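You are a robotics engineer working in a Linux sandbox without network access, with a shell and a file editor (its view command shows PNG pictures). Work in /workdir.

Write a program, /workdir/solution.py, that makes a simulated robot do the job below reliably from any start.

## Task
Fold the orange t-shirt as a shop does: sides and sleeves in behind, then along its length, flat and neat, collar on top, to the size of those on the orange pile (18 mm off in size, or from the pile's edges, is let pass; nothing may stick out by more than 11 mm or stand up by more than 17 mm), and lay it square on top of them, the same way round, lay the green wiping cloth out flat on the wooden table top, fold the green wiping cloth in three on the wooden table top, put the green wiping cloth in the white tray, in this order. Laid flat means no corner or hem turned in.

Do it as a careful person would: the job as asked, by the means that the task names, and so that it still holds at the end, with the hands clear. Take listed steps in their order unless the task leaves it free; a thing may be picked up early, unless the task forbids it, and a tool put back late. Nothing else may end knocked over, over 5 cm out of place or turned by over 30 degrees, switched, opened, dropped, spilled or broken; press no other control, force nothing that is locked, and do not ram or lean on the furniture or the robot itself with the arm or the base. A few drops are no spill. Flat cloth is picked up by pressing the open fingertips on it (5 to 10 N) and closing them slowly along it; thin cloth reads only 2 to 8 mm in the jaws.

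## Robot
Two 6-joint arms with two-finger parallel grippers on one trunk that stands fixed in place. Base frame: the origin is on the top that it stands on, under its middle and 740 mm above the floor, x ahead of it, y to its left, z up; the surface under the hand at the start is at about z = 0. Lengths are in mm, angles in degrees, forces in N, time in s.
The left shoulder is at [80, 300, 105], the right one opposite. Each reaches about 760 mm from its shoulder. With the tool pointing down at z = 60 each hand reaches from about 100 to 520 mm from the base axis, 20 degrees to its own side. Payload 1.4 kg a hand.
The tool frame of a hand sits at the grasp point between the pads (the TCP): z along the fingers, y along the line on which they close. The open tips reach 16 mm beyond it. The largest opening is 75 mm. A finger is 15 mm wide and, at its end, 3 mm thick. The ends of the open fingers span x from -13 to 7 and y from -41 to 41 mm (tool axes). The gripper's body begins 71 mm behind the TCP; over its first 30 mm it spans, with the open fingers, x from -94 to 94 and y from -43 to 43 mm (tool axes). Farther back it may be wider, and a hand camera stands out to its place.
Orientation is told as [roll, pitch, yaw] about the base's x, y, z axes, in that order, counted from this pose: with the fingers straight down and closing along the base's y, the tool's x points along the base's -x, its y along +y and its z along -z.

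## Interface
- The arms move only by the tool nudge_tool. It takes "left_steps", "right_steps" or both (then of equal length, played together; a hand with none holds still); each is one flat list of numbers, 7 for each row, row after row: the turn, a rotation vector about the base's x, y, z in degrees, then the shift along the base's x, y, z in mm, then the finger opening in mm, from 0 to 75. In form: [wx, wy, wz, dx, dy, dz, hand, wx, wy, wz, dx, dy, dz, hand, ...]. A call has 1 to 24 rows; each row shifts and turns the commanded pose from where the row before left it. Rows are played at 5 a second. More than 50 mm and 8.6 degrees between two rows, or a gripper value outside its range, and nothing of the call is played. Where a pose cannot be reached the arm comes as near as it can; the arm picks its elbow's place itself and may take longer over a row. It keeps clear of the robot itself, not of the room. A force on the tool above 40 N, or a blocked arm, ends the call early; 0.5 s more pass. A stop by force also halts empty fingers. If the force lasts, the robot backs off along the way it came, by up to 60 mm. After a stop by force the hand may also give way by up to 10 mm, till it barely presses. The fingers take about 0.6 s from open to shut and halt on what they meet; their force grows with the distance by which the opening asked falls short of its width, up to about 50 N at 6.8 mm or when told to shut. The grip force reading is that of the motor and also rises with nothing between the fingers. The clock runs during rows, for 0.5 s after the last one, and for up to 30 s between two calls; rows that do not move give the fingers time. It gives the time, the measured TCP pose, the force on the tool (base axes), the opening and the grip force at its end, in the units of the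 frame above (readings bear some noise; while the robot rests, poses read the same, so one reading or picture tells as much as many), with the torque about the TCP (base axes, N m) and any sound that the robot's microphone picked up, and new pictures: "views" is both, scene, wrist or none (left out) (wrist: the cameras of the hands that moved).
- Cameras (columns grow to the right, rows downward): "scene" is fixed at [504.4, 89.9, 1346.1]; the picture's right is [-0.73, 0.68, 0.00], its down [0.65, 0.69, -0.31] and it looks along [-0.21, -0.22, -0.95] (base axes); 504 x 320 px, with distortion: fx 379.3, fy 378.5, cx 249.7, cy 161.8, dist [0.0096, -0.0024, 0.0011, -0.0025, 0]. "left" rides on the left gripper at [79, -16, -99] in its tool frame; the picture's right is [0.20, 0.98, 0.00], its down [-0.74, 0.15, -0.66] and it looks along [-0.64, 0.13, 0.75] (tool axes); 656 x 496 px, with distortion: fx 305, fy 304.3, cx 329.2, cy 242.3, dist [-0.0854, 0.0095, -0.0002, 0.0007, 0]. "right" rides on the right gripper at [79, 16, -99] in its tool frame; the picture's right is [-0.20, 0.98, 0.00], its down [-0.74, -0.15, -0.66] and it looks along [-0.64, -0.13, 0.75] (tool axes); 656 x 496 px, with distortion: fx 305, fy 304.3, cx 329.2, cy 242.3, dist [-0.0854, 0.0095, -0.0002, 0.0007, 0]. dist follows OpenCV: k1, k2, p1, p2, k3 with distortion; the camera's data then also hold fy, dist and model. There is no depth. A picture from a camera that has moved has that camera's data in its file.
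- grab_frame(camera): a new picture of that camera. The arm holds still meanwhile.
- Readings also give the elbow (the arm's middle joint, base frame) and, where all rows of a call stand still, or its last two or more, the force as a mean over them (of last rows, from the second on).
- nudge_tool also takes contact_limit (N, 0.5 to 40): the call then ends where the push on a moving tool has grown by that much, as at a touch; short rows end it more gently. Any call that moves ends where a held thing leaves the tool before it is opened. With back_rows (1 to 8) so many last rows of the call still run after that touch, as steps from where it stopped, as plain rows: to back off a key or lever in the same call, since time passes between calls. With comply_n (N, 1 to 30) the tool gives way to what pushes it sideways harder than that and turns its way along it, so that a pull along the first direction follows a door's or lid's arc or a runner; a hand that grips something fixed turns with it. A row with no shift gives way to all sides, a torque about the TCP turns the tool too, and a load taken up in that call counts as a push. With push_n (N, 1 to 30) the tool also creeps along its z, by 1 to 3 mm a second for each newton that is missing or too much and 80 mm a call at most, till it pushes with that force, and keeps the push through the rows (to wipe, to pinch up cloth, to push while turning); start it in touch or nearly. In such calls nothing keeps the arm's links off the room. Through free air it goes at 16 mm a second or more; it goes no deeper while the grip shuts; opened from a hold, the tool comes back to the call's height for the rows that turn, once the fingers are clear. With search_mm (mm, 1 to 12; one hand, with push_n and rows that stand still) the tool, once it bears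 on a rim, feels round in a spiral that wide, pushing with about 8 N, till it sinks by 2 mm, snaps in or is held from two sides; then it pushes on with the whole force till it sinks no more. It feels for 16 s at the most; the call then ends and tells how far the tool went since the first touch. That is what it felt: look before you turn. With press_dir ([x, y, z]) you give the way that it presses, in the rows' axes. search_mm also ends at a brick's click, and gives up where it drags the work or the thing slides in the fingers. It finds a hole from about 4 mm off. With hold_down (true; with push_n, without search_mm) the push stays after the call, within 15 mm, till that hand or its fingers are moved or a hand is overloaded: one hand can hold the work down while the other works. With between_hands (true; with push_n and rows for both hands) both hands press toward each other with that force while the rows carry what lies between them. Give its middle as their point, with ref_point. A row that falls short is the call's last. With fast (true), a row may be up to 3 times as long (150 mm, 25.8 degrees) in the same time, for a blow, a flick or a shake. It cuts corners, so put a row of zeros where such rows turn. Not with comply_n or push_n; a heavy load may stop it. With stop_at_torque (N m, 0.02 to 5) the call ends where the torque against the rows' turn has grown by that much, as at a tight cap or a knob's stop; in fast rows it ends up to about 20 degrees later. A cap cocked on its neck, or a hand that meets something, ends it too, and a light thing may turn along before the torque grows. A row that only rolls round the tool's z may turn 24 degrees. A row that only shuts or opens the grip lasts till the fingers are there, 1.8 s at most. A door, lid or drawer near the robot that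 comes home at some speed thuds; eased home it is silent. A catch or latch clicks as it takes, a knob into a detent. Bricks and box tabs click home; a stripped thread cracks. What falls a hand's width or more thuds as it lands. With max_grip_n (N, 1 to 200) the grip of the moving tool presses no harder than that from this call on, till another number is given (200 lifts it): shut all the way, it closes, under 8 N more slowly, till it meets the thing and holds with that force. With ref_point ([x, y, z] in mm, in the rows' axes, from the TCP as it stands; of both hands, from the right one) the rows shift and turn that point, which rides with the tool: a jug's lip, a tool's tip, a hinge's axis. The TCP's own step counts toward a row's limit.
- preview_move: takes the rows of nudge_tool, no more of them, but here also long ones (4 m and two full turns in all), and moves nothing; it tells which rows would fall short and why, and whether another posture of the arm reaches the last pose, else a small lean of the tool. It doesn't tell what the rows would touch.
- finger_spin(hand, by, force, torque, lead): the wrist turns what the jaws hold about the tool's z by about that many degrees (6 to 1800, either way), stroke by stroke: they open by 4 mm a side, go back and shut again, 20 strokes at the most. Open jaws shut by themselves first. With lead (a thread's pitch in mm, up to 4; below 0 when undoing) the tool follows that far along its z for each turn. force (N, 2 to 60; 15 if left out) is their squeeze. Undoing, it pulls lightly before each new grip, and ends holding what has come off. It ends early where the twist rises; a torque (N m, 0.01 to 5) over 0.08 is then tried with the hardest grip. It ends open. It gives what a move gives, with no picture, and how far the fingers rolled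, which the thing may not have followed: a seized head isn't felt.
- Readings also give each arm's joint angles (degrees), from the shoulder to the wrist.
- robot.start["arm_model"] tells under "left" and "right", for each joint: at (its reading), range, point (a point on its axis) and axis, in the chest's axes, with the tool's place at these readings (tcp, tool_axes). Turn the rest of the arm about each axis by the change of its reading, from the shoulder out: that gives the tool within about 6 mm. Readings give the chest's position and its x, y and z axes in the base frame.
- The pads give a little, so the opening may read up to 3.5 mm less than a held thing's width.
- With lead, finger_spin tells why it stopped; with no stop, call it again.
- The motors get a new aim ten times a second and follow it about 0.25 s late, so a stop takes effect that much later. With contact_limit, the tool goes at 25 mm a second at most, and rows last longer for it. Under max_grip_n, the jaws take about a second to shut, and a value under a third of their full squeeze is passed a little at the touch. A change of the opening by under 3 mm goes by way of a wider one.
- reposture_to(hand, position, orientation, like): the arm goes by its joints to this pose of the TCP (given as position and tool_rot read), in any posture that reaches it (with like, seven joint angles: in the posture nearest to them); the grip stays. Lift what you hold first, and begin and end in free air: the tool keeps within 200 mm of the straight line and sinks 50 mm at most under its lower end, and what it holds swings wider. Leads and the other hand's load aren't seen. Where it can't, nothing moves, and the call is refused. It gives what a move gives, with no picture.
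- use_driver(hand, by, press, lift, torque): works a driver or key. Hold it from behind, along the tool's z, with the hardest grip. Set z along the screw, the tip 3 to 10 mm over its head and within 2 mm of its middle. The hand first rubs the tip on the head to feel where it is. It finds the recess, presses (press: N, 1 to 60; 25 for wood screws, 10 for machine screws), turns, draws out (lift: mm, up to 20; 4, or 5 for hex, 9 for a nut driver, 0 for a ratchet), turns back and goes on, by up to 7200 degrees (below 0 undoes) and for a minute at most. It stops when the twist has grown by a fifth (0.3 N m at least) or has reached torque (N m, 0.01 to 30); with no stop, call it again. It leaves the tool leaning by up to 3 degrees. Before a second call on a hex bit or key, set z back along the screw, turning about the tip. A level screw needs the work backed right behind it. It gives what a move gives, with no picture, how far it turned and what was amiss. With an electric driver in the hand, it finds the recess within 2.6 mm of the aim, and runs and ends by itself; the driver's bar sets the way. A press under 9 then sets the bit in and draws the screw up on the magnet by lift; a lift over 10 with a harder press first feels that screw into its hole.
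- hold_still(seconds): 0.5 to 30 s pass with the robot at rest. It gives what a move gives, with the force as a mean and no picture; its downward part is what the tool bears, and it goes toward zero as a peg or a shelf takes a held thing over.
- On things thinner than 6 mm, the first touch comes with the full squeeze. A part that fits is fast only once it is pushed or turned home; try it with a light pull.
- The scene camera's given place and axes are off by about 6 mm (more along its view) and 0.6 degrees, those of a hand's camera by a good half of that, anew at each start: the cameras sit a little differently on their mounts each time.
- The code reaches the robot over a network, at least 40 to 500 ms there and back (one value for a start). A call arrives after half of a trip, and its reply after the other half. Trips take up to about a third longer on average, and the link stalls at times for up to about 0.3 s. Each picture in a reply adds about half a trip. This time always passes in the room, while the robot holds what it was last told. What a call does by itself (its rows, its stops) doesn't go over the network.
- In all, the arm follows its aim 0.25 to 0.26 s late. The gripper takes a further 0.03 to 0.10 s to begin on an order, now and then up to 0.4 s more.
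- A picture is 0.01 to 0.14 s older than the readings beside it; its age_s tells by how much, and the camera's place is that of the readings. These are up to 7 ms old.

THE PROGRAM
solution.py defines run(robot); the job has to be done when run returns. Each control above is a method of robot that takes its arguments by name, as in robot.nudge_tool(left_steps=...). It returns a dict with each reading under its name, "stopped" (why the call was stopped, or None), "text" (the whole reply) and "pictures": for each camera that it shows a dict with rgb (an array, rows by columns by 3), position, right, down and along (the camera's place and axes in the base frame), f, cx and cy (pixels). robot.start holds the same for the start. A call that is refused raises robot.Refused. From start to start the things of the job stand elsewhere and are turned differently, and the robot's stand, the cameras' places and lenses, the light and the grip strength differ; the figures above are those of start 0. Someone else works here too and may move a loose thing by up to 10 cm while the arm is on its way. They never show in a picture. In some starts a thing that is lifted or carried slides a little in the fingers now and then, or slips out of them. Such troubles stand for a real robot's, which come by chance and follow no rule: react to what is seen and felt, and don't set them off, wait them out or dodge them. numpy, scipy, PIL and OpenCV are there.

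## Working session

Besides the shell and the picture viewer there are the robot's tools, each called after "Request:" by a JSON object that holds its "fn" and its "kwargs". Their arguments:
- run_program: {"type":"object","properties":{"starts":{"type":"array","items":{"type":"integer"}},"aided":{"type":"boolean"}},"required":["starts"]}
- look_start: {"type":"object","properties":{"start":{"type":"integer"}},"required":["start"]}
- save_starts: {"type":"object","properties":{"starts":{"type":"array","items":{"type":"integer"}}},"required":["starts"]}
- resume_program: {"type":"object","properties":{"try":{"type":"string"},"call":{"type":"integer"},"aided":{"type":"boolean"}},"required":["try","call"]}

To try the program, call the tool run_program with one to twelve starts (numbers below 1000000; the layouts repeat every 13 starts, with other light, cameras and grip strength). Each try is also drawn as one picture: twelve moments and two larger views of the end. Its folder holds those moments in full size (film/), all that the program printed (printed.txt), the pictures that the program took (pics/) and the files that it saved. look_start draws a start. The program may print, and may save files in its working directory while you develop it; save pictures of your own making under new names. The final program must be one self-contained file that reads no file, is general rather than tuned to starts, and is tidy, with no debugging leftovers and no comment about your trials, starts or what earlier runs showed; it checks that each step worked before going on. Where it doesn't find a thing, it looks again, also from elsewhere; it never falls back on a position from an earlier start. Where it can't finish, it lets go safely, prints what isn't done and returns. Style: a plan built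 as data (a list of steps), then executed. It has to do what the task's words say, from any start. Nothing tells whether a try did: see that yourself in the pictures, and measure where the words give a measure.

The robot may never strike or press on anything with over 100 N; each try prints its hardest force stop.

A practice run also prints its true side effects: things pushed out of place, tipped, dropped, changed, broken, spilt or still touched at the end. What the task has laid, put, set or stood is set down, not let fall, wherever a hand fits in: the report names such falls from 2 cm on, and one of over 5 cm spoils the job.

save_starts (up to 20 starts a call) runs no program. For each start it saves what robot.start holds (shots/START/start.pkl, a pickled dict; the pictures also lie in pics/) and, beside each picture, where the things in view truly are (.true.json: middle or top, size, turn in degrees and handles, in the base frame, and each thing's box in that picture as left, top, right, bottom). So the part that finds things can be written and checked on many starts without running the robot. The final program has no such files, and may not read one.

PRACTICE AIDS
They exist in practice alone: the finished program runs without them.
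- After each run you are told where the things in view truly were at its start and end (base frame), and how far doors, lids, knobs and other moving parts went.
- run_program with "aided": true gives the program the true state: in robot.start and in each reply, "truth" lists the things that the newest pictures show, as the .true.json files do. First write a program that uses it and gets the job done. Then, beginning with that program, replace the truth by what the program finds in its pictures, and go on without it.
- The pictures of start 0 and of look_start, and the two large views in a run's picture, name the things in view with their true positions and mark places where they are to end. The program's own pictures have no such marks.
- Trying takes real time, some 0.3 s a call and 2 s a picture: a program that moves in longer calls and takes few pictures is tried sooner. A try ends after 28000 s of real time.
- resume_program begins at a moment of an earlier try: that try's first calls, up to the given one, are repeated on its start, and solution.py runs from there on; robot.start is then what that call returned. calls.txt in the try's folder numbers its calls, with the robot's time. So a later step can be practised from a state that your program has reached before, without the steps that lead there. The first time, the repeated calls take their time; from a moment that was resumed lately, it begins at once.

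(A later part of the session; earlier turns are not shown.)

```bash
cd /workdir; cat src/dev.py src/e9.py; cat tools/mock.py; cat tools/lib.py tools/tops.py tools/mont.py
```

```text
# ---- development helpers
import pickle, time, os
from PIL import Image
class Spy:
    def __init__(self, robot):
        self._r=robot; self.start=robot.start; self.Refused=robot.Refused; self.log=[]; self.rig=None; self.t0=time.time(); self.n=0
    def __getattr__(self,name):
        f=getattr(self._r,name)
        def g(**kw):
            t=time.time(); r=f(**kw); self.n+=1
            e={k:v for k,v in r.items() if k not in ('pictures',)}
            e['name']=name; e['kw']=kw; e['wall']=time.time()-t; e['n']=self.n
            e['pictures']={c:{k:v for k,v in p.items() if k!='rgb'} for c,p in r.get('pictures',{}).items()}
            if self.rig: e['aim']={s:(p.tip.copy(),p.tool.copy(),p.opening) for s,p in self.rig.aim.items()}
            self.log.append(e); pickle.dump(self.log,open('log.pkl','wb'))
            return r
        return g
LOG=open('log.txt','a')
def log(*a): print(*a,file=LOG,flush=True)
def begin(robot):
    np.set_printoptions(precision=1,suppress=True,linewidth=200)
    spy=Spy(robot); rig=Rig(spy); spy.rig=rig
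    if robot.start['clock']>0:
        for s in SIDES:
            if robot.start[s+'_gripper_force']>10: rig.aim[s].opening=0.0
    return rig
def show(rig,tag,sides=SIDES):
    out=f"{rig.robot.n:3d} {tag:8s} t={rig.reply['clock']:.1f}"
    for s in sides:
        m=rig.read(s); a=rig.aim[s]
        out+=f" |{s[0]} {m.tip} err{m.tip-a.tip} rot{turn_between(a.tool,m.tool)} F{np.array(rig.reply[s+'_force'])} w{rig.reply[s+'_grip_width']}"
    log(out,rig.reply['stopped'] or '',*[l for l in rig.reply['text'].splitlines() if 'out of reach' in l])
def truth(rig,name='orange t-shirt'):
    for t in rig.reply.get('truth',[]):
        if t['name']==name: return t
TOP=Grid((-50,760),(450,-760)[::-1],1.5)
def snap(rig,tag,cam='scene',z=2):
    c=rig.look(cam)
    save_top(rig,c,tag,z); return c
def save_top(rig,c,tag,z=2):
    Image.fromarray(TOP.draw(c,c.rgb,z,cv2.INTER_CUBIC)).save(f'top_{rig.robot.n:03d}_{tag}.png')

def which(robot):
    import glob
    p=robot.start['pictures']['scene']['position']
    return int(min(CAMS,key=lambda k:np.linalg.norm(np.array(CAMS[k])-p)))
CAMS={0: [504.4, 89.9, 1346.1], 1: [657.8, 113.0, 1298.2], 2: [538.9, 39.7, 1346.7], 3: [221.1, 33.4, 1367.3], 4: [371.0, 203.2, 1333.9], 5: [231.8, 300.6, 1301.3], 6: [-83.5, 68.6, 1317.0], 7: [182.2, 162.7, 1345.7], 8: [295.8, 113.9, 1351.2], 9: [238.7, -38.4, 1376.9], 10: [242.8, -23.6, 1384.8], 11: [586.4, 89.8, 1326.5], 12: [473.3, -31.8, 1370.1], 13: [461.3, 89.8, 1353.7], 14: [414.0, 115.2, 1352.2], 15: [185.5, 184.8, 1338.6], 16: [258.2, -22.1, 1375.0], 17: [376.7, 205.4, 1329.9], 18: [323.6, 127.8, 1357.2], 19: [261.7, 149.4, 1353.6], 20: [201.1, 102.3, 1362.0], 21: [164.5, 70.5, 1359.2], 22: [216.5, 106.3, 1353.1], 23: [347.6, 185.0, 1341.0], 24: [416.5, 158.6, 1342.9], 25: [482.9, 178.9, 1326.6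], 26: [125.7, 239.5, 1317.8], 27: [359.0, 260.8, 1313.8], 28: [257.8, 142.1, 1353.8], 29: [18.8, 227.9, 1297.1], 30: [507.2, 139.2, 1332.9], 31: [293.5, 139.6, 1355.1], 32: [393.2, 206.7, 1331.2], 33: [217.7, 83.1, 1367.0], 34: [246.1, 135.0, 1347.4], 35: [255.8, 132.2, 1347.1], 36: [252.5, 170.5, 1347.2], 37: [257.2, -9.7, 1384.2], 38: [331.2, 185.3, 1342.0], 39: [373.1, 159.1, 1347.9]}

def wrist(rig,side,tag):
    c=rig.look(side); Image.fromarray(c.rgb).save(f'w_{rig.robot.n:03d}_{tag}.png'); return c
def report(rig,c,name,z):
    save_top(rig,c,'s',z); T=truth(rig,name)
    if T: log('TRUTH',rig.robot.n,rig.reply['clock'],{k:v for k,v in T.items() if k in('centre','top_z','own_corners','neck','lies_open')})
def profile(P,F,us=(40,100,170,250,330,410,465)):
    return [[int(round(side_of(P,F,u,sg))) for u in us] for sg in (1,-1)]
HULL=np.array([(x,y,z) for x in (-42,16) for y in (-52,52) for z in (-71,-101)]+[(x,y,z) for x in (70,100) for y in (-36,36) for z in (-80,-120)],float)
def clearance(p): return (p.tcp+HULL@p.tool.T)[:,2].min()
def dump(rig):
    s='right'; A=rig.pose(s,(420,-250),3,0,60)
    rig.travel({s:A.shifted(30*UP)}); rig.move({s:[rig.pressing(s,A,6),rig.pressing(s,A.shifted(.1*UP,0),6)]},grip_speed=80)
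    rig.travel({s:rig.pose(s,(560,-250),380,None,0)}); rig.travel({s:rig.pose(s,(800,-290),230,None,0)}); rig.move({s:[rig.aim[s].shifted(UP,60)]},grip_speed=200)
    rig.travel({s:rig.pose(s,(500,-300),200,None,60)})
def attempt(rig,job,f,tries=2,**kw):
    for k in range(tries):
        log('STEP',f.__name__,kw,'call',rig.robot.n)
        try: return f(rig,job,**kw) or True
        except Setback as e: log('SETBACK',e); put_down(rig)
    return False
def run(robot):
    rig=begin(robot); n=which(robot); job=Job()
    V={1:(dict(),dict(height=90),dict(),dict()),
       3:(dict(roll=35),dict(height=130),dict(bite=38),dict(bite=38)),
       5:(dict(drop=6),dict(height=160),dict(bite=28,lift=5),dict(bite=20,roll=25,span=50)),
       7:(dict(roll=35,drop=6),dict(height=120,tilt=25,spin=80),dict(lift=18),dict(tilt=15)),
       10:(dict(),dict(height=120,tilt=45),dict(),dict(bite=24,roll=15,span=45,tilt=40)),
       2:(dict(),dict(height=60),dict(),dict(bite=34,back=32))}
    if n in V:
        a,b,c,d=V[n]
        for f,kw in ((fold_side,dict(sign=1,**a)),(fold_side,dict(sign=-1,**a)),(swing_strip,{}),(fold_length,b),(turn_round,c),(stack,d)):
            if not attempt(rig,job,f,**kw): break
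        rig.park(); report(rig,rig.look('scene'),'orange t-shirt',50)
    else:
        dump(rig); attempt(rig,job,lay_flat,1,rounds=5); find_green(rig)
"""kinematic mock: python3 tools/mock.py START ; cloth states are scripted by step name"""
import sys,os,pickle,json,numpy as np,cv2,time
os.makedirs('/tmp/mock',exist_ok=True); os.chdir('/tmp/mock'); os.system('rm -f /tmp/mock/*')
S={}; exec(open('/workdir/solution.py').read(),S); globals().update({k:v for k,v in S.items() if not k.startswith('__')})
n=int(sys.argv[1]); start=pickle.load(open(f'/workdir/shots/{n}/start.pkl','rb')); TT=json.load(open(f'/workdir/shots/{n}/pics/000_scene.true.json'))['things']
T={t['name']:t for t in sorted(TT,key=lambda t:t.get('centre',[0,0,0])[2])}
HALF=np.array([(3,0),(0,30),(-11,60),(1,82),(11,113),(37,170),(88,257),(106,278),(203,222),(197,184),(484,182)],float)
mir=lambda h:np.vstack([h,h[::-1]*[1,-1]]); put=lambda F,p:F.origin+np.array(p,float)@F.axes
neck=np.array(T['orange t-shirt']['neck'][:2]); F0=Frame(neck,0)
STRIP=np.array([(3,0),(-11,60),(8,100),(484,102)],float); box=lambda a,b:[(-a/2,-b/2),(-a/2,b/2),(a/2,b/2),(a/2,-b/2)]
P=T['folded orange t-shirt']; PF=Frame(P['centre'][:2],P['yaw']-90); W=T['white tray']; WF=Frame(W['centre'][:2],W['yaw'])
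gc=np.array(T['green wiping cloth']['centre'][:2])
class World:
    shirt=put(F0,mir(HALF)); green=gc+np.array([(-125,10),(-40,70),(50,60),(85,-35),(20,-105),(-35,-65)]); F=F0; gz=3; sz=3; k=0
w=World()
def render(cam):
    c=Camera(cam); im=np.zeros(c.rgb.shape,np.uint8); im[:]=(170,140,100)
    def poly(p,z,col,z0=None):
        p=np.vstack([np.linspace(a,b,12) for a,b in zip(p,np.roll(p,-1,0))])
        q=c.project(np.column_stack([p,np.full(len(p),z)]))
        if z0 is not None: q=np.vstack([q,c.project(np.column_stack([p,np.full(len(p),z0)]))])
        q=q[q[:,0]>-5000]
        if len(q)>2:
            q=(q*16).astype(np.int32); cv2.fillPoly(im,[cv2.convexHull(q) if z0 is not None else q],col,shift=4)
    poly(put(WF,box(310,180)),25,(190,188,182),0); poly(put(PF,mir(np.array(PILE_OUTLINE,float))),33,(180,90,35),6)
    if w.shirt is not None: poly(w.shirt,w.sz,(200,112,58))
    poly(w.green,w.gz,(50,110,75)); return dict(cam,rgb=cv2.GaussianBlur(im,(0,0),.7))
class Robot:
    class Refused(Exception): pass
    def __init__(s):
        s.start=start; s.r={k:v for k,v in start.items() if k!='pictures'}; s.r['stopped']=None; s.r['text']=''
        s.arm={d:Arm(d,start) for d in SIDES}; s.tcp={d:np.array(start[d+'_position']) for d in SIDES}; s.w={d:75 for d in SIDES}
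        s.R={d:Rotation.from_euler('xyz',start[d+'_tool_rot'],degrees=True).as_matrix()@FINGERS_DOWN for d in SIDES}; s.worst={}
    def out(s):
        for d in SIDES:
            tcp=s.tcp[d].copy(); tcp[2]+=max(0,2-(tcp+s.R[d]@TIP)[2])
            s.r[d+'_position']=tcp; s.r[d+'_tool_rot']=Rotation.from_matrix(s.R[d]@FINGERS_DOWN).as_euler('xyz',degrees=True); s.r[d+'_grip_width']=max(s.w[d],2.5)
        return dict(s.r)
    def nudge_tool(s,left_steps=None,right_steps=None,fast=False,**kw):
        st={d:np.reshape(v,(-1,7)) for d,v in (('left',left_steps),('right',right_steps)) if v}; N=len(next(iter(st.values()))); assert N<=24; msg={}
        was=any(v<1 for v in s.w.values())
        for k in range(N):
            for d,t in st.items():
                r=t[k]; f=3 if fast else 1; assert np.linalg.norm(r[:3])<=8.6*f and np.linalg.norm(r[3:6])<=50*f,(d,k,r)
                s.tcp[d]=s.tcp[d]+r[3:6]; s.R[d]=Rotation.from_rotvec(r[:3],degrees=True).as_matrix()@s.R[d]; s.w[d]=r[6]
                p=Pose(s.tcp[d]+s.R[d]@TIP,s.R[d]); q,m=s.arm[d].solve(p.tip,p.tool)
                if m<.5 or abs(q[5])>118: msg['limit'+d]=(q.round(),round(m))
                if clearance(p)<12: msg['low'+d]=round(clearance(p))
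                pts=p.tcp+HULL@p.tool.T; ins=(np.abs(PF.local(pts[:,:2]))<[125,110]).all(1)
                if ins.any() and pts[ins,2].min()<50: msg['pile'+d]=round(pts[ins,2].min())
            class G: arms=s.arm
            g=arm_gap(G,{d:Pose(s.tcp[d]+s.R[d]@TIP,s.R[d]) for d in SIDES})
            if g<125: msg['gap']=min(round(g),msg.get('gap',999))
        if msg: S['log']('   !!',msg)
        s.r['clock']+=N*.2+.7
        if any(v<1 for v in s.w.values()): s.held={d:s.tcp[d].copy() for d in SIDES}; script(s,'hold')
        elif was: script(s,'free')
        if step[0]=='swing_strip' and N>8 and not fast: script(s,'free')
        return s.out()
    def reposture_to(s,**kw): return s.out()
    def grab_frame(s,camera):
        cam=dict(start['pictures'][camera]); r=s.out()
        if camera in SIDES:
            g=1 if camera=='right' else -1; R=s.R[camera]
            cam['position']=r[camera+'_position']+R@[79,16*g,-99]; cam['right']=R@[-0.2028*g,0.9792,0]; cam['down']=R@[-0.7390,-0.1531*g,-0.6561]; cam['along']=R@[-0.6425,-0.1331*g,0.7547]
        r['pictures']={camera:render(cam)}; return r
step=['']
for name in ('fold_side','swing_strip','fold_length','turn_round','stack','lay_flat','dump','fold_third','into_tray'):
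    def wrapf(f):
        def g(*a,**k): step[0]=f.__name__; step[1:]=[a,k]; return f(*a,**k)
        g.__name__=f.__name__; return g
    if name in S: S[name]=wrapf(S[name])
def script(r,ev):
    st=step[0]; job=step[1][1] if len(step)>1 and len(step[1])>1 else None
    if st=='fold_side' and ev=='hold' and r.tcp['right'][2]>25:
        w.shirt=put(F0,np.vstack([STRIP,(HALF if step[2].get('sign',1)>0 else STRIP)[::-1]*[1,-1]]))
    if st=='lay_flat' and ev=='hold' and r.w['left']>1 and r.tcp['right'][1]<-440 and r.tcp['right'][0]>310 and w.k==0: w.green=np.array([(320,-460),(260,-190),(300,-40),(400,-170)])
    if ev!='free': return
    if st=='swing_strip' and not hasattr(w,'sw'):
        w.sw=1; G=S['strip_goal'](step[1][0],job,495,203); w.F=Frame(G.place(11,0),G.heading); w.shirt=put(w.F,mir(STRIP)); w.sz=9
    if st=='fold_length': w.shirt=put(Frame(w.F.place(365,0),w.F.heading),box(244,212)); w.sz=13
    if st=='turn_round': w.shirt=put(Frame((445,-215),2),box(244,212))
    if st=='dump': w.shirt=None
    if st=='stack': w.shirt=put(PF,box(244,212)); w.sz=54
    if st=='lay_flat':
        w.k+=1
        w.green=put(Frame(MAT.place(40,0),40),[(-150,-150),(-150,150),(40,150),(150,-150)]) if w.k==1 else put(Frame(MAT.place(0,0),20),box(300,300))
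    if st=='fold_third':
        w.j=getattr(w,'j',0)+1; w.green=put(Frame(MAT.place(-49,0),20),box(202,300)) if w.j==1 else put(Frame(MAT.place(0,0),20),box(100,300))
    if st=='into_tray': w.green=put(WF,box(296,100))
r=Robot(); t=time.process_time(); S['run'](r); print('clock',r.r['clock'],'cpu',time.process_time()-t)
import sys,pickle,json,glob,os
for _f in ('a_kin','b_cam','c_rig','d_see'): exec(open(f'/workdir/src/{_f}.py').read())
from PIL import Image
np.set_printoptions(precision=1,suppress=True,linewidth=200)
def raw(f):
    d=json.load(open(f[:-4]+'.json')); d['rgb']=np.array(Image.open(f).convert('RGB')); return d
def load(f): return Picture(raw(f))
def pics(run,cam): return sorted(glob.glob(f'/workdir/runs/{run}/pics/*_{cam}.png'))
def shot(i): return pickle.load(open(f'/workdir/shots/{i}/start.pkl','rb'))
def true(i): return json.load(open(f'/workdir/shots/{i}/pics/000_scene.true.json'))['things']
def tip_of(pic,side):
    # tool pose from the nominal camera mount
    s=1 if side=='right' else -1
    M=Rotation.from_matrix(np.column_stack([[-0.2028*s,0.9792,0],[-0.7390,-0.1531*s,-0.6561],[-0.6425,-0.1331*s,0.7547]])).as_matrix()
    tool=pic.axes@M.T; return pic.position-tool@np.array([79,16*s,-99])+tool@TIP, tool
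def sheet(ims,cols,out='/workdir/v/a.png'):
    h=max(i.shape[0] for i in ims); w=max(i.shape[1] for i in ims)
    W=np.zeros((h*((len(ims)+cols-1)//cols),w*cols,3),np.uint8)
    for k,i in enumerate(ims): W[h*(k//cols):h*(k//cols)+i.shape[0],w*(k%cols):w*(k%cols)+i.shape[1]]=i
    Image.fromarray(W).save(out)
HALF=np.array([(3,0),(0,30),(-11,60),(1,82),(11,113),(37,170),(88,257),(106,278),(203,222),(197,184),(484,182)],float)
def true_patch(T):
    C=np.array(T['own_corners'])[:,:2]; n=np.array(T['neck'][:2])
    ax=unit((C[0]+C[1])/2-n); R=np.array([ax,[-ax[1],ax[0]]]).T
    poly=np.vstack([HALF,HALF[::-1]*[1,-1]])@R.T+n
    m=np.zeros(TABLE.shape,np.uint8); cv2.fillPoly(m,[np.round(TABLE.to_cells(poly)*16).astype(np.int32)],1,shift=4)
    return Patch(m>0)
import sys,glob
from PIL import Image, ImageDraw
# usage: tops.py width x0,x1,y0,y1 run... ; one row per run
w=int(sys.argv[1]); x0,x1,y0,y1=map(float,sys.argv[2].split(','))
rows=[sorted(glob.glob(r if '*' in r else r+'/top_*.png')) for r in sys.argv[3:]]
box=[int(v/1.5) for v in (450-y1,760-x1,450-y0,760-x0)]
h=int(w*(box[3]-box[1])/(box[2]-box[0]))
W=Image.new('RGB',(w*max(map(len,rows)),h*len(rows)))
for i,r in enumerate(rows):
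    for j,f in enumerate(r):
        im=Image.open(f).crop(box).resize((w,h),Image.LANCZOS)
        ImageDraw.Draw(im).text((3,3),f.split('/')[-2][4:]+' '+f.split('/')[-1][4:-4],fill=(0,0,255)); W.paste(im,(w*j,h*i))
W.save('/workdir/v/a.png')
import sys
from PIL import Image, ImageDraw
def mont(files,out,cols=3,w=500):
    import os
    if os.path.exists(out): os.remove(out)
    files=[f for f in files if os.path.exists(f)]
    ims=[Image.open(f).convert('RGB') for f in files]
    h=max(int(w*i.size[1]/i.size[0]) for i in ims)
    W=Image.new('RGB',(w*cols,h*((len(ims)+cols-1)//cols)))
    for k,(f,i) in enumerate(zip(files,ims)):
        i=i.resize((w,int(w*i.size[1]/i.size[0])),Image.LANCZOS)
        ImageDraw.Draw(i).text((4,4),f.split('/')[-1][:-4],fill=(0,0,255))
        W.paste(i,(w*(k%cols),h*(k//cols)))
    W.save(out)
if __name__=='__main__':
    mont(sys.argv[3:],'/workdir/v/a.png',int(sys.argv[1]),int(sys.argv[2]))
```

View /workdir/start0/pics/000_scene.png

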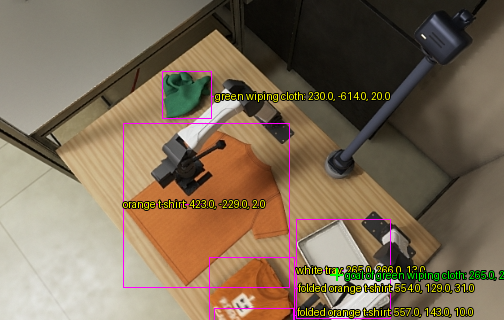

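```bash
cd /workdir; ls runs | tail -30; ls runs/013_start1; cat shots/0/pics/000_scene.true.json | python3 -m json.tool | tr -d ' \n' | head -c 4000; echo; python3 tools/tops.py 260 100,760,-560,400 runs/013_start1 runs/013_start7
```

```text
009_start1
009_start10
009_start11
009_start2
009_start4
009_start5
009_start6
009_start7
010_start10
011_start5
012_start1
012_start10
012_start11
012_start2
012_start4
012_start5
012_start6
012_start9
013_start0
013_start1
013_start10
013_start11
013_start2
013_start3
013_start4
013_start5
013_start6
013_start7
013_start8
013_start9
calls.txt
film.png
log.pkl
log.txt
printed.txt
solution.py
top_002_s.png
top_021_s.png
top_040_s.png
top_044_s.png
top_045_s.png
top_059_land.png
top_064_s.png
top_078_s.png
top_098_s.png
top_118_s.png
w_007_press.png
w_009_shut.png
w_019_after.png
w_026_press.png
w_028_shut.png
w_038_after.png
w_051_press.png
w_052_press.png
w_054_shut.png
w_055_shut.png
w_060_land.png
w_061_land.png
w_069_press.png
w_071_shut.png
w_075_towed.png
w_082_pile.png
w_083_pile.png
w_090_press.png
w_091_press.png
w_093_shut.png
w_094_shut.png
w_102_pile.png
w_103_pile.png
w_110_press.png
w_111_press.png
w_113_shut.png
w_114_shut.png
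{"time_s":0.0,"things":[{"name":"oranget-shirt","centre":[423.0,-229.0,2.0],"corners":[[301.0,48.0,3.0],[291.0,-501.0,3.0],[679.0,-416.0,3.0],[686.0,-51.0,2.0]],"top_z":7.0,"own_corners":[[686.0,-51.0,2.0],[679.0,-416.0,3.0],[291.0,-501.0,3.0],[301.0,48.0,3.0]],"lies_open":1.0,"neck":[199.0,-225.0,2.0],"box":[123,123,289,287]},{"name":"greenwipingcloth","centre":[230.0,-614.0,20.0],"corners":[[108.0,-598.0,4.0],[243.0,-724.0,3.0],[349.0,-575.0,15.0],[232.0,-532.0,22.0]],"top_z":58.0,"own_corners":[[243.0,-724.0,3.0],[199.0,-675.0,1.0],[108.0,-598.0,4.0],[307.0,-653.0,1.0]],"lies_open":0.28,"box":[162,71,211,118]},{"name":"woodentabletop","top":[340.0,-159.0,0.0],"size":[1192.0,790.0],"yaw":90.0},{"name":"wipertray","top":[265.0,266.0,4.0],"size":[304.0,174.0],"yaw":76.0},{"name":"whitetray","centre":[265.0,266.0,13.0],"size":[310.0,180.0,25.0],"yaw":76.0,"tilt":0,"foot_top_z":[0.0,25.0],"box":[296,219,390,318]},{"name":"foldedoranget-shirt","centre":[554.0,129.0,31.0],"size":[215.0,244.0,21.0],"yaw":83.0,"tilt":0,"foot_top_z":[21.0,41.0],"box":[209,257,294,325]},{"name":"foldedoranget-shirt","centre":[557.0,143.0,10.0],"size":[215.0,244.0,21.0],"yaw":80.0,"tilt":0,"foot_top_z":[-2.0,22.0],"box":[214,308,293,325]}]}
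```

View /workdir/v/a.png

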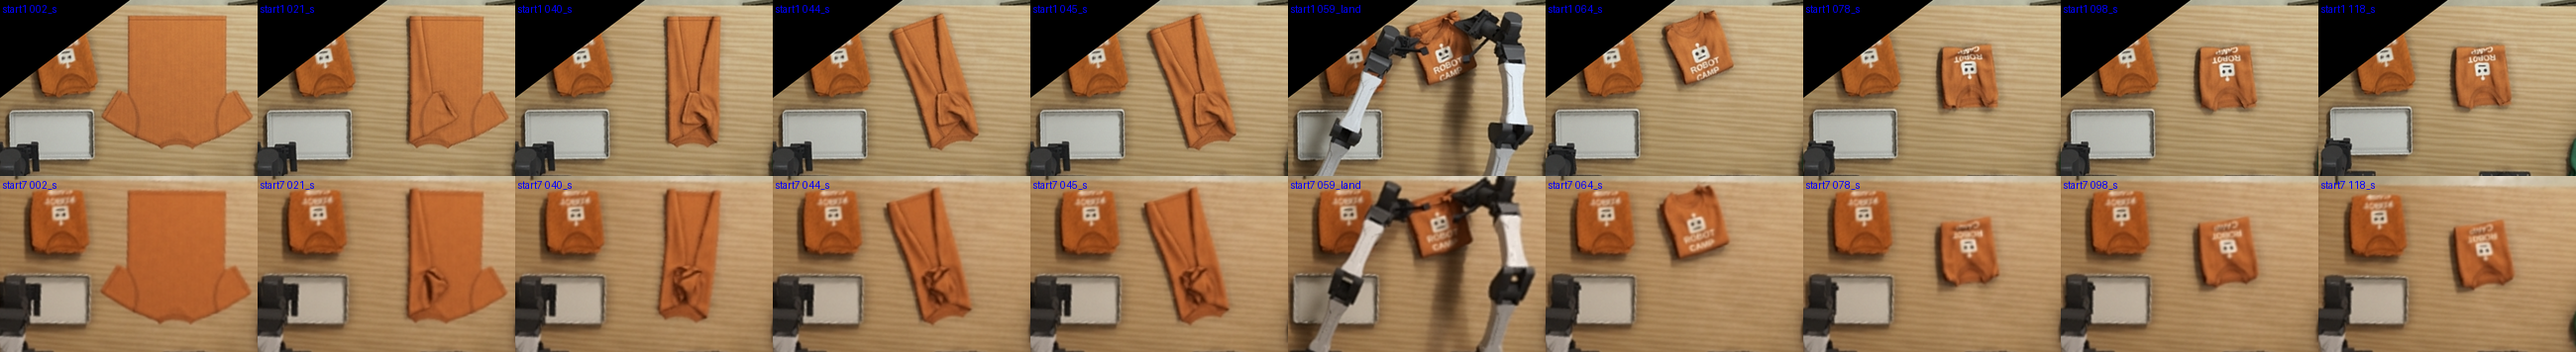

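```bash
cd /workdir; cat runs/013_start1/log.txt | cut -c1-260 | sed -n 1,200p
```

```text
STEP fold_side {'sign': 1} call 0
TRUTH 2 1.8 {'centre': [441.0, -249.0, 2.0], 'top_z': 7.0, 'own_corners': [[701.0, -67.0, 2.0], [701.0, -431.0, 3.0], [314.0, -524.0, 3.0], [314.0, 26.0, 3.0]], 'lies_open': 1.0, 'neck': [217.0, -249.0, 2.0]}
  3 above    t=4.7 |r [366.8 -13.8  51.3] err[-0.8  2.6  4.1] rot[ 0.6 -0.5  0.5] F[-2.3 -1.4 -0.1] w35.8 
reg right [366.8 -13.8  51.3] pred [0. 0.] [ 4.  -5.9 -0.3 -0.6 -0.6  1.5] 1.0
edge right [373.  -8.] [374.1  -6.3]
  5 low      t=5.9 |r [367.3  -8.6  27. ] err[2.5 0.2 7.8] rot[ 0.8 -0.5  0.1] F[ 0.3 -0.2  1. ] w35.8 
  6 press    t=7.0 |r [364.4 -11.7   2.9] err[ 4.2  3.2 11.2] rot[ 1.4 -0.7  0.1] F[0.9 0.8 4.6] w35.8 
  8 shut     t=9.0 |r [360.  -18.8   3. ] err[10.1 12.7 13.9] rot[ 2.9 -2.7 -0. ] F[1.4 2.1 7.3] w3.7 
 10 held     t=10.3 |r [352.2 -24.8   5.6] err[-2.9 -0.8 -7.1] rot[-0.5  0.4 -0.2] F[ 0.2 -1.  -1.2] w3.7 
 11 carry    t=13.7 |r [ 354.5 -265.9   25. ] err[-0.9  1.8  4.3] rot[ 0.  -0.1 -0.4] F[-1.7  1.1 -0.3] w3.4 
fold edge (np.float64(7.153013725922748), np.float64(-0.0033422433407161206))
 13 carry    t=14.8 |r [ 356.  -278.1   23.3] err[-0.1  0.2  2.5] rot[-0.3  0.1 -0.2] F[-0.4  0.7  0.4] w3.4 
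fold edge (np.float64(-0.009838106847221084), np.float64(-0.001566703614015786))
 15 carry    t=15.8 |r [ 355.6 -278.2   16.1] err[-0.9 -0.4  2.3] rot[ 0.4  0.2 -1.1] F[-1.   0.1 -0.3] w3.4 
 16 carry    t=16.6 |r [ 355.7 -277.9   16.1] err[-0.8 -0.1  2.3] rot[ 0.4  0.1 -1. ] F[-1.2  0.9  0. ] w3.4 
 17 free     t=18.6 |r [ 387.4 -329.1   65.3] err[-1.7  0.2 -3.4] rot[-0.4  0.7  0.2] F[ 0.8 -0.5  0.2] w20.4 
STEP fold_side {'sign': -1} call 19
TRUTH 21 22.4 {'centre': [441.0, -282.0, 5.0], 'top_z': 27.0, 'own_corners': [[693.0, -165.0, 8.0], [698.0, -430.0, 3.0], [311.0, -517.0, 2.0], [318.0, -325.0, 15.0]], 'lies_open': 0.77, 'neck': [219.0, -241.0, 2.0]}
 22 above    t=25.6 |r [ 355.7 -484.5   45.4] err[-2.8  4.9 -0.9] rot[ 0.3  0.1 -0.6] F[-2.2  1.4 -0.4] w36.0 
reg right [ 355.7 -484.5   45.4] pred [ 2.6 -3.9] [  1.1 -10.5  -2.2   0.1  -0.2   1.7] 1.0
edge right [ 366. -502.] [ 368.3 -506.2]
 24 low      t=26.8 |r [ 365.4 -486.2   22.9] err[3.1 0.8 4.6] rot[-0.2 -0.9 -0.2] F[-0.4  0.2  0.6] w36.0 
 25 press    t=27.8 |r [ 361.2 -484.3    1.7] err[ 3.9 -0.9  7.5] rot[-0.7 -0.9 -0. ] F[ 0.3 -1.4  3.8] w36.0 
 27 shut     t=30.0 |r [ 357.4 -477.5    1.1] err[  9.4 -10.6   9. ] rot[-2.3 -2.   0.2] F[ 2.  -2.2  5.5] w3.3 
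 29 held     t=31.2 |r [ 351.6 -472.8    6.7] err[-1.9 -1.6 -5.3] rot[0.1 0.7 0.2] F[-0.7 -0.3 -0.7] w3.3 
 30 carry    t=34.8 |r [ 351.  -243.2   25.2] err[-1.6 -2.6  5.2] rot[-0.   0.7  0.4] F[-0.2 -1.3  0.2] w2.9 
fold edge (np.float64(-3.3115085821858923), np.float64(0.033576569065883334))
 32 carry    t=35.8 |r [ 349.7 -239.7   24.2] err[ 3.9 -1.9  4.3] rot[ 0.1 -0.   0.3] F[ 0.1 -0.4  0.7] w2.9 
fold edge (np.float64(-1.9168337864455358), np.float64(0.020497459687150728))
 34 carry    t=36.8 |r [ 345.  -238.3   17.6] err[ 3.3 -2.8  4.7] rot[-0.1 -0.4  0.5] F[-0.5 -0.5  1.3] w2.9 
 35 carry    t=37.6 |r [ 345.  -238.3   17.6] err[ 3.3 -2.8  4.7] rot[-0.1 -0.4  0.5] F[ 0.2 -1.9  0.9] w2.9 
 36 free     t=39.6 |r [ 372.  -181.8   63.7] err[ 0.3  0.6 -4.2] rot[-0.   0.5 -0. ] F[-0.1  0.7  0.7] w20.2 
STEP swing_strip {} call 38
TRUTH 40 43.6 {'centre': [441.0, -255.0, 8.0], 'top_z': 41.0, 'own_corners': [[691.0, -165.0, 8.0], [689.0, -345.0, 11.0], [298.0, -218.0, 15.0], [328.0, -312.0, 23.0]], 'lies_open': 0.51, 'neck': [220.0, -251.0, 2.0]}
strip [ 211.9 -261.7] 0.1 486 194 near 200 far 759 [[96, 96, 95, 97, 97, 99, 99], [92, 99, 97, 97, 97, 99, 101]]
TRUTH 44 52.2 {'centre': [436.0, -209.0, 8.0], 'top_z': 41.0, 'own_corners': [[641.0, -45.0, 7.0], [699.0, -216.0, 9.0], [291.0, -218.0, 14.0], [346.0, -300.0, 24.0]], 'lies_open': 0.52, 'neck': [225.0, -270.0, 2.0]}
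strip [ 216.7 -290.6] 18.6 487 194 near 232 far 659 [[101, 98, 96, 96, 98, 102, 103], [89, 96, 98, 99, 99, 100, 100]]
STEP fold_length {'height': 90} call 44
TRUTH 45 52.2 {'centre': [436.0, -209.0, 8.0], 'top_z': 41.0, 'own_corners': [[641.0, -45.0, 7.0], [699.0, -216.0, 9.0], [291.0, -218.0, 14.0], [346.0, -300.0, 24.0]], 'lies_open': 0.52, 'neck': [225.0, -270.0, 2.0]}
 46 above    t=55.5 |l [ 220.9 -179.6   49.6] err[-0.7  2.6 -0.8] rot[ 0.1 -0.2 -0.3] F[-2.8  4.2 -2.1] w30.3 |r [ 284.6 -349.8   53.8] err[ 6.3 -2.7  8.9] rot[ 0.1 -0.7 -0.8] F[ 0.8 -0.3  0.8] w29.8 
reg left [ 220.9 -179.6   49.6] pred [ 2.4 -6.3] [19.2  4.9 -6.   6.3  2.9  0. ] 1.0
edge left [ 221.7 -182.1] None
reg right [ 284.6 -349.8   53.8] pred [ 3.4 -7.9] [ 4.6 -9.6 -0.1 -1.7 -1.5  0.8] 1.0
edge right [ 282.5 -362.5] [ 273.  -363.5]
 49 low      t=57.0 |l [ 207.1 -193.8   29.6] err[ 2.5 -0.3  7.1] rot[-0.8 -0.2  0.1] F[ 0.5 -0.3 -0.6] w30.3 |r [ 266.6 -347.3   18.6] err[0.4 0.1 1.8] rot[ 0.3  0.5 -0.2] F[ 1.4 -0.2  0.2] w29.8 
 50 press    t=58.0 |l [ 204.3 -192.2   15.3] err[ 3.1 -9.9 24. ] rot[-3.4 -0.2 -0.1] F[0.  1.2 7.2] w30.4 |r [ 268.3 -346.8    3.3] err[ 3.  -0.8  4.8] rot[-0.3 -0.7 -0. ] F[-0.9  0.   2.3] w29.8 
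 53 shut     t=60.3 |l [ 207.4 -200.6   15.6] err[ 1.5 -6.6 31.3] rot[-3.8 -0.4  0. ] F[-0.4  4.9  7.1] w3.7 |r [ 266.5 -338.2    1.8] err[ 6.  -6.6  4.3] rot[-1.2 -0.7  0.3] F[ 0.9 -1.   5.2] w3.2 
 56 held     t=61.8 |l [ 210.7 -207.7   19.4] err[1.2 0.2 4.7] rot[-0.5 -0.2  0.1] F[-1.3  2.5  0.8] w3.6 |r [ 261.  -336.1    6.4] err[-0.4 -3.  -4.3] rot[-0.5  0.3  0.4] F[ 0.4  0.3 -1. ] w3.2 
jaws {'left': array([40., 79.]), 'right': array([ 30.7, -65.3])} 1.283313473925368 72.15423579900317
 57 carry    t=67.2 |l [603.5 -79.5  42.6] err[-5.2 -3.6 10.9] rot[-0.5 -0.7 -0.5] F[-2.1  0.8  0.1] w3.6 |r [ 673.1 -207.5   32. ] err[-0.8 -3.8  3.3] rot[-0.6  0.5 -0.2] F[-5.2  0.1 -0.3] w3.0 
 58 carry    t=68.0 |l [613.7 -76.5  40.5] err[-3.1 -4.1  8.8] rot[-0.4 -0.5 -0.5] F[-4.4  1.6  0.7] w3.6 |r [ 674.8 -204.3   33.6] err[ 0.2 -4.4  4.9] rot[-0.5  0.2 -0.1] F[-3.3 -0.4  0. ] w3.0 
clear [62, 43]
 62 free     t=71.1 |l [630.5 -42.3  66.1] err[ -2.3  -2.2 -20.7] rot[1.  1.6 0.2] F[ 1.6 -0.8 -1.4] w22.5 |r [ 706.4 -214.7   66.4] err[ -0.5   1.1 -17.3] rot[-0.2  1.9  0.2] F[ 0.7  0.1 -0.2] w21.9 
STEP turn_round {} call 62
TRUTH 64 73.5 {'centre': [577.0, -165.0, 14.0], 'top_z': 39.0, 'own_corners': [[657.0, -46.0, 6.0], [710.0, -213.0, 7.0], [571.0, -123.0, 5.0], [627.0, -205.0, 20.0]], 'lies_open': 0.26, 'neck': [683.0, -119.0, 8.0]}
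packet [ 585.2 -169.2] 20.8 241 205
 65 above    t=76.1 |r [ 499.1 -182.8   53.1] err[-5.5  9.7  4.4] rot[-0.  -0.3  0.7] F[-3.   0.3 -1.1] w39.8 
reg right [ 499.1 -182.8   53.1] pred [ 3.1 -6.8] [15.  -3.6 -3.6  2.9  1.2  1.3] 0.45
edge right [ 496. -203.] [ 492.3 -204.4]
 67 low      t=77.4 |r [ 487.9 -191.4   17. ] err[-0.9  5.9 -3.5] rot[ 0.   0.9 -0.1] F[ 0.8  0.4 -0.4] w39.8 
 68 press    t=78.4 |r [ 488.7 -199.1    5.5] err[ 5.8  8.1 11.5] rot[ 0.9 -1.5 -0.1] F[ 0.  -0.4  1.8] w39.8 
 70 shut     t=80.6 |r [ 496.7 -197.6    4.2] err[-3.   2.8 15.5] rot[ 1.  -0.3  0.1] F[-3.5  0.4  4. ] w5.4 
 72 held     t=81.7 |r [ 502.1 -192.7   12.1] err[-5.2 -3.2 -1.4] rot[-0.2  1.2  0.4] F[ 0.  -1.1 -0.5] w5.0 
 74 carry    t=90.9 |r [ 556.  -193.3   17.9] err[ 2.6 -2.   2.4] rot[ 0.2 -0.2 -0.5] F[-4.1 -2.1 -0.5] w4.9 
 76 free     t=94.1 |r [ 570.9 -189.6   64. ] err[-0.3 -0.8 -6.6] rot[-0.1  0.9 -0. ] F[3.8 0.9 1.5] w29.6 
STEP stack {} call 76
TRUTH 78 98.0 {'centre': [480.0, -204.0, 13.0], 'top_z': 42.0, 'own_corners': [[366.0, -301.0, 7.0], [361.0, -120.0, 7.0], [472.0, -248.0, 6.0], [440.0, -152.0, 20.0]], 'lies_open': 0.26, 'neck': [370.0, -218.0, 6.0]}
packet [ 472.1 -217.6] 1.0 238 160
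reg left [425.6 231.4 117.3] pred [14.4  3.1] [  7.9 -13.7  -4.5   3.7  -1.    2.3] 0.84
reg right [475.5  64.8 118.2] pred [ 3.9 -6.2] [ 5.6  0.9  6.4 -2.8 -3.5 -2.8] 0.79
pile [542.7 164.8   7.3] [{'name': 'folded orange t-shirt', 'centre': [522.0, 165.0, 31.0], 'size': [215.0, 244.0, 21.0], 'yaw': 100.0, 'tilt': 0, 'foot_top_z': [21.0, 41.0]}, {'name': 'folded orange t-shirt', 'centre': [520.0, 165.0, 10.0], 'size': [215.0, 24
 85 above    t=105.4 |l [ 376.2 -123.5   58.1] err[-5.3  1.4  4.4] rot[ 0.2 -0.3  0.1] F[-1.1  0.4 -0.3] w38.4 |r [ 396.4 -302.5   42.7] err[ 3.1  1.3 -3.2] rot[-0.4  0.3  0.1] F[ 3.1 -0.1  0.7] w37.7 
reg left [ 376.2 -123.5   58.1] pred [13.1 -1.3] [22.8 -2.2 -6.2  6.9  2.5 -1.1] 0.84
edge left [ 393.5 -115.9] [ 377.5 -111.1]
reg right [ 396.4 -302.5   42.7] pred [ 4.2 -7.5] [ 5.9 -9.8 -3.7  0.6  4.7 -0.5] 0.94
edge right [ 397.1 -322.1] [ 383.3 -321.8]
 88 low      t=106.9 |l [ 354.  -119.3   18.1] err[-1.4 -0.2 -7.3] rot[0.7 0.6 0.1] F[ 1.9 -2.3  1.9] w38.4 |r [ 381.  -303.    17.4] err[ 3.8 -2.  -0.3] rot[-0.4  0.2  0.1] F[ 1.2 -0.1  0.6] w37.7 
 89 press    t=108.0 |l [ 355.1 -117.4   16.2] err[  4.7 -10.3  23.3] rot[-3.5 -1.7  0.2] F[-0.9  0.7  8.1] w38.3 |r [ 378.7 -301.8    6.3] err[ 6.  -2.8  9.5] rot[-0.2 -0.7  0.2] F[ 1.9 -0.5  7.5] w37.7 
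 92 shut     t=110.5 |l [ 354.6 -127.7   12. ] err[ 6.  -4.3 29.4] rot[-2.9 -1.4  0. ] F[-1.7  4.4  7.7] w0.4 |r [ 378.9 -289.5    6.5] err[ 6.8 -9.3 11.5] rot[-1.3 -1.4  0.3] F[ 1.1 -0.4  6.2] w4.4 
 95 held     t=112.2 |l [ 354.3 -132.8   15.4] err[-0.9  6.   0.7] rot[0.6 0.3 0.1] F[ 0.5  1.  -0.6] w0.4 |r [ 377.1 -287.9   11.5] err[ 0.3 -6.  -0.2] rot[-1.1 -0.1  0.4] F[-1.1  0.   0.6] w4.3 
 96 free     t=114.2 |l [ 352.  -102.5   59.6] err[ -2.5   0.4 -10.1] rot[1.2 0.6 0.2] F[ 0.4  0.  -0.8] w21.4 |r [ 376.5 -318.7   59.3] err[-1.  -0.8 -7.3] rot[-0.6  1.1  0. ] F[-0.2  0.2 -0.7] w22.4 
SETBACK the fingers shut on nothing
STEP stack {} call 96
TRUTH 98 116.0 {'centre': [477.0, -205.0, 13.0], 'top_z': 39.0, 'own_corners': [[369.0, -300.0, 6.0], [361.0, -140.0, 6.0], [467.0, -249.0, 5.0], [438.0, -151.0, 19.0]], 'lies_open': 0.26, 'neck': [363.0, -219.0, 7.0]}
packet [ 467.8 -220.2] 0.9 241 157
reg left [429.2 246.9 116.5] pred [  8.8 -12.9] [  8.1 -16.   -3.7   3.7  -1.2   2.7] 0.9
reg right [471.5  65.  120.3] pred [ 5.6 -1.4] [ 5.6  1.3  6.3 -2.8 -3.7 -2.8] 0.79
pile [543.6 165.1   7.5] [{'name': 'folded orange t-shirt', 'centre': [522.0, 165.0, 31.0], 'size': [215.0, 244.0, 21.0], 'yaw': 100.0, 'tilt': 0, 'foot_top_z': [21.0, 41.0]}, {'name': 'folded orange t-shirt', 'centre': [520.0, 165.0, 10.0], 'size': [215.0, 24
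105 above    t=123.1 |l [ 369.7 -129.1   61.4] err[ 0.8 -4.2  8.2] rot[ 0.1 -0.3  0.1] F[-1.1  0.7 -0.6] w37.9 |r [ 391.5 -307.5   46. ] err[5.6 1.1 0.2] rot[-0.4  0.5  0.1] F[ 2.5 -0.4 -0.3] w38.1 
reg left [ 369.7 -129.1   61.4] pred [19.3 -1.4] [19.6 -3.  -8.   6.7  2.6 -0.2] 0.73
edge left [ 387.9 -116. ] [ 381.1 -111.1]
reg right [ 391.5 -307.5   46. ] pred [ 5.1 -8.6] [ 5.2 -9.9 -3.5  0.   4.4 -1.1] 0.94
edge right [ 391.2 -328. ] [ 382.6 -325.2]
108 low      t=124.5 |l [ 362.2 -122.3   20.2] err[ 0.  -3.8 -4.9] rot[1.  0.5 0.1] F[ 1.8 -3.1  0.4] w37.9 |r [ 380.4 -307.5   19.2] err[ 3.2 -3.1  1.5] rot[-0.4  0.3  0.1] F[ 1.  -0.4  0.4] w38.1 
109 press    t=125.5 |l [ 361.2 -120.4   16.4] err[  5.  -16.9  23.3] rot[-3.5 -2.   0. ] F[ 2.3 -2.1  6.7] w37.9 |r [ 378.2 -304.5    6.5] err[ 4.9 -3.3  9.7] rot[-0.5 -0.6  0.3] F[ 0.2 -1.2  6.2] w37.9 
112 shut     t=128.0 |l [ 356.8 -115.4    9.9] err[ 2.2  4.6 26.6] rot[-0.9 -0.7 -0.2] F[-2.4  5.9  7.5] w0.0 |r [ 378.  -291.6    5.9] err[ 5.2 -9.1 10.9] rot[-1.1 -1.   0.4] F[-0.4 -1.7  6.7] w5.4 
115 held     t=129.5 |l [ 361.7 -135.    22. ] err[-0.3  3.2  7.3] rot[ 0.3 -0.1 -0.1] F[-0.4  1.2  0.1] w0.0 |r [ 377.2 -289.8   11.9] err[ 0.2 -4.4  0.2] rot[-0.5  0.1  0.4] F[-0.7 -0.4  0.9] w5.2 
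116 free     t=131.5 |l [ 357.9 -100.6   57.1] err[ -3.5   1.5 -12.6] rot[0.9 0.7 0. ] F[-1.6  2.1 -1.2] w21.7 |r [ 376.7 -321.9   59.7] err[-0.8 -0.5 -6.9] rot[-0.   1.1 -0.1] F[-2.3  0.6 -0.8] w22.3 
SETBACK the fingers shut on nothing
TRUTH 118 133.3 {'centre': [476.0, -206.0, 13.0], 'top_z': 39.0, 'own_corners': [[369.0, -304.0, 6.0], [359.0, -143.0, 6.0], [466.0, -250.0, 5.0], [436.0, -153.0, 19.0]], 'lies_open': 0.26, 'neck': [361.0, -221.0, 7.0]}
```

```bash
cd /workdir; python3 tools/mont.py 3 620 runs/013_start1/w_019_after.png runs/013_start1/w_038_after.png runs/013_start1/w_075_towed.png runs/013_start2/w_019_after.png runs/013_start2/w_038_after.png runs/013_start1/w_082_pile.png; grep -h "TRUTH" runs/013_start{1,2,3,5,7,10}/log.txt | sed -e "s/.*TRUTH \([0-9]*\).*top_z': \([0-9.]*\).*/\1:\2/" | tr '\n' ' '
```

```text
2:7.0 21:27.0 40:41.0 44:41.0 45:41.0 64:39.0 78:42.0 98:39.0 118:39.0 2:7.0 21:28.0 40:38.0 44:38.0 45:38.0 68:50.0 82:52.0 118:95.0 2:7.0 21:28.0 40:39.0 44:39.0 45:39.0 66:57.0 80:51.0 100:36.0 120:38.0 2:7.0 21:29.0 40:39.0 44:39.0 45:39.0 65:57.0 79:52.0 112:122.0 2:7.0 21:37.0 40:47.0 44:47.0 45:47.0 64:49.0 78:44.0 98:35.0 118:35.0 2:7.0 21:28.0 40:39.0 44:39.0 45:39.0 65:53.0 79:42.0 109:95.0 110:95.0 
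```

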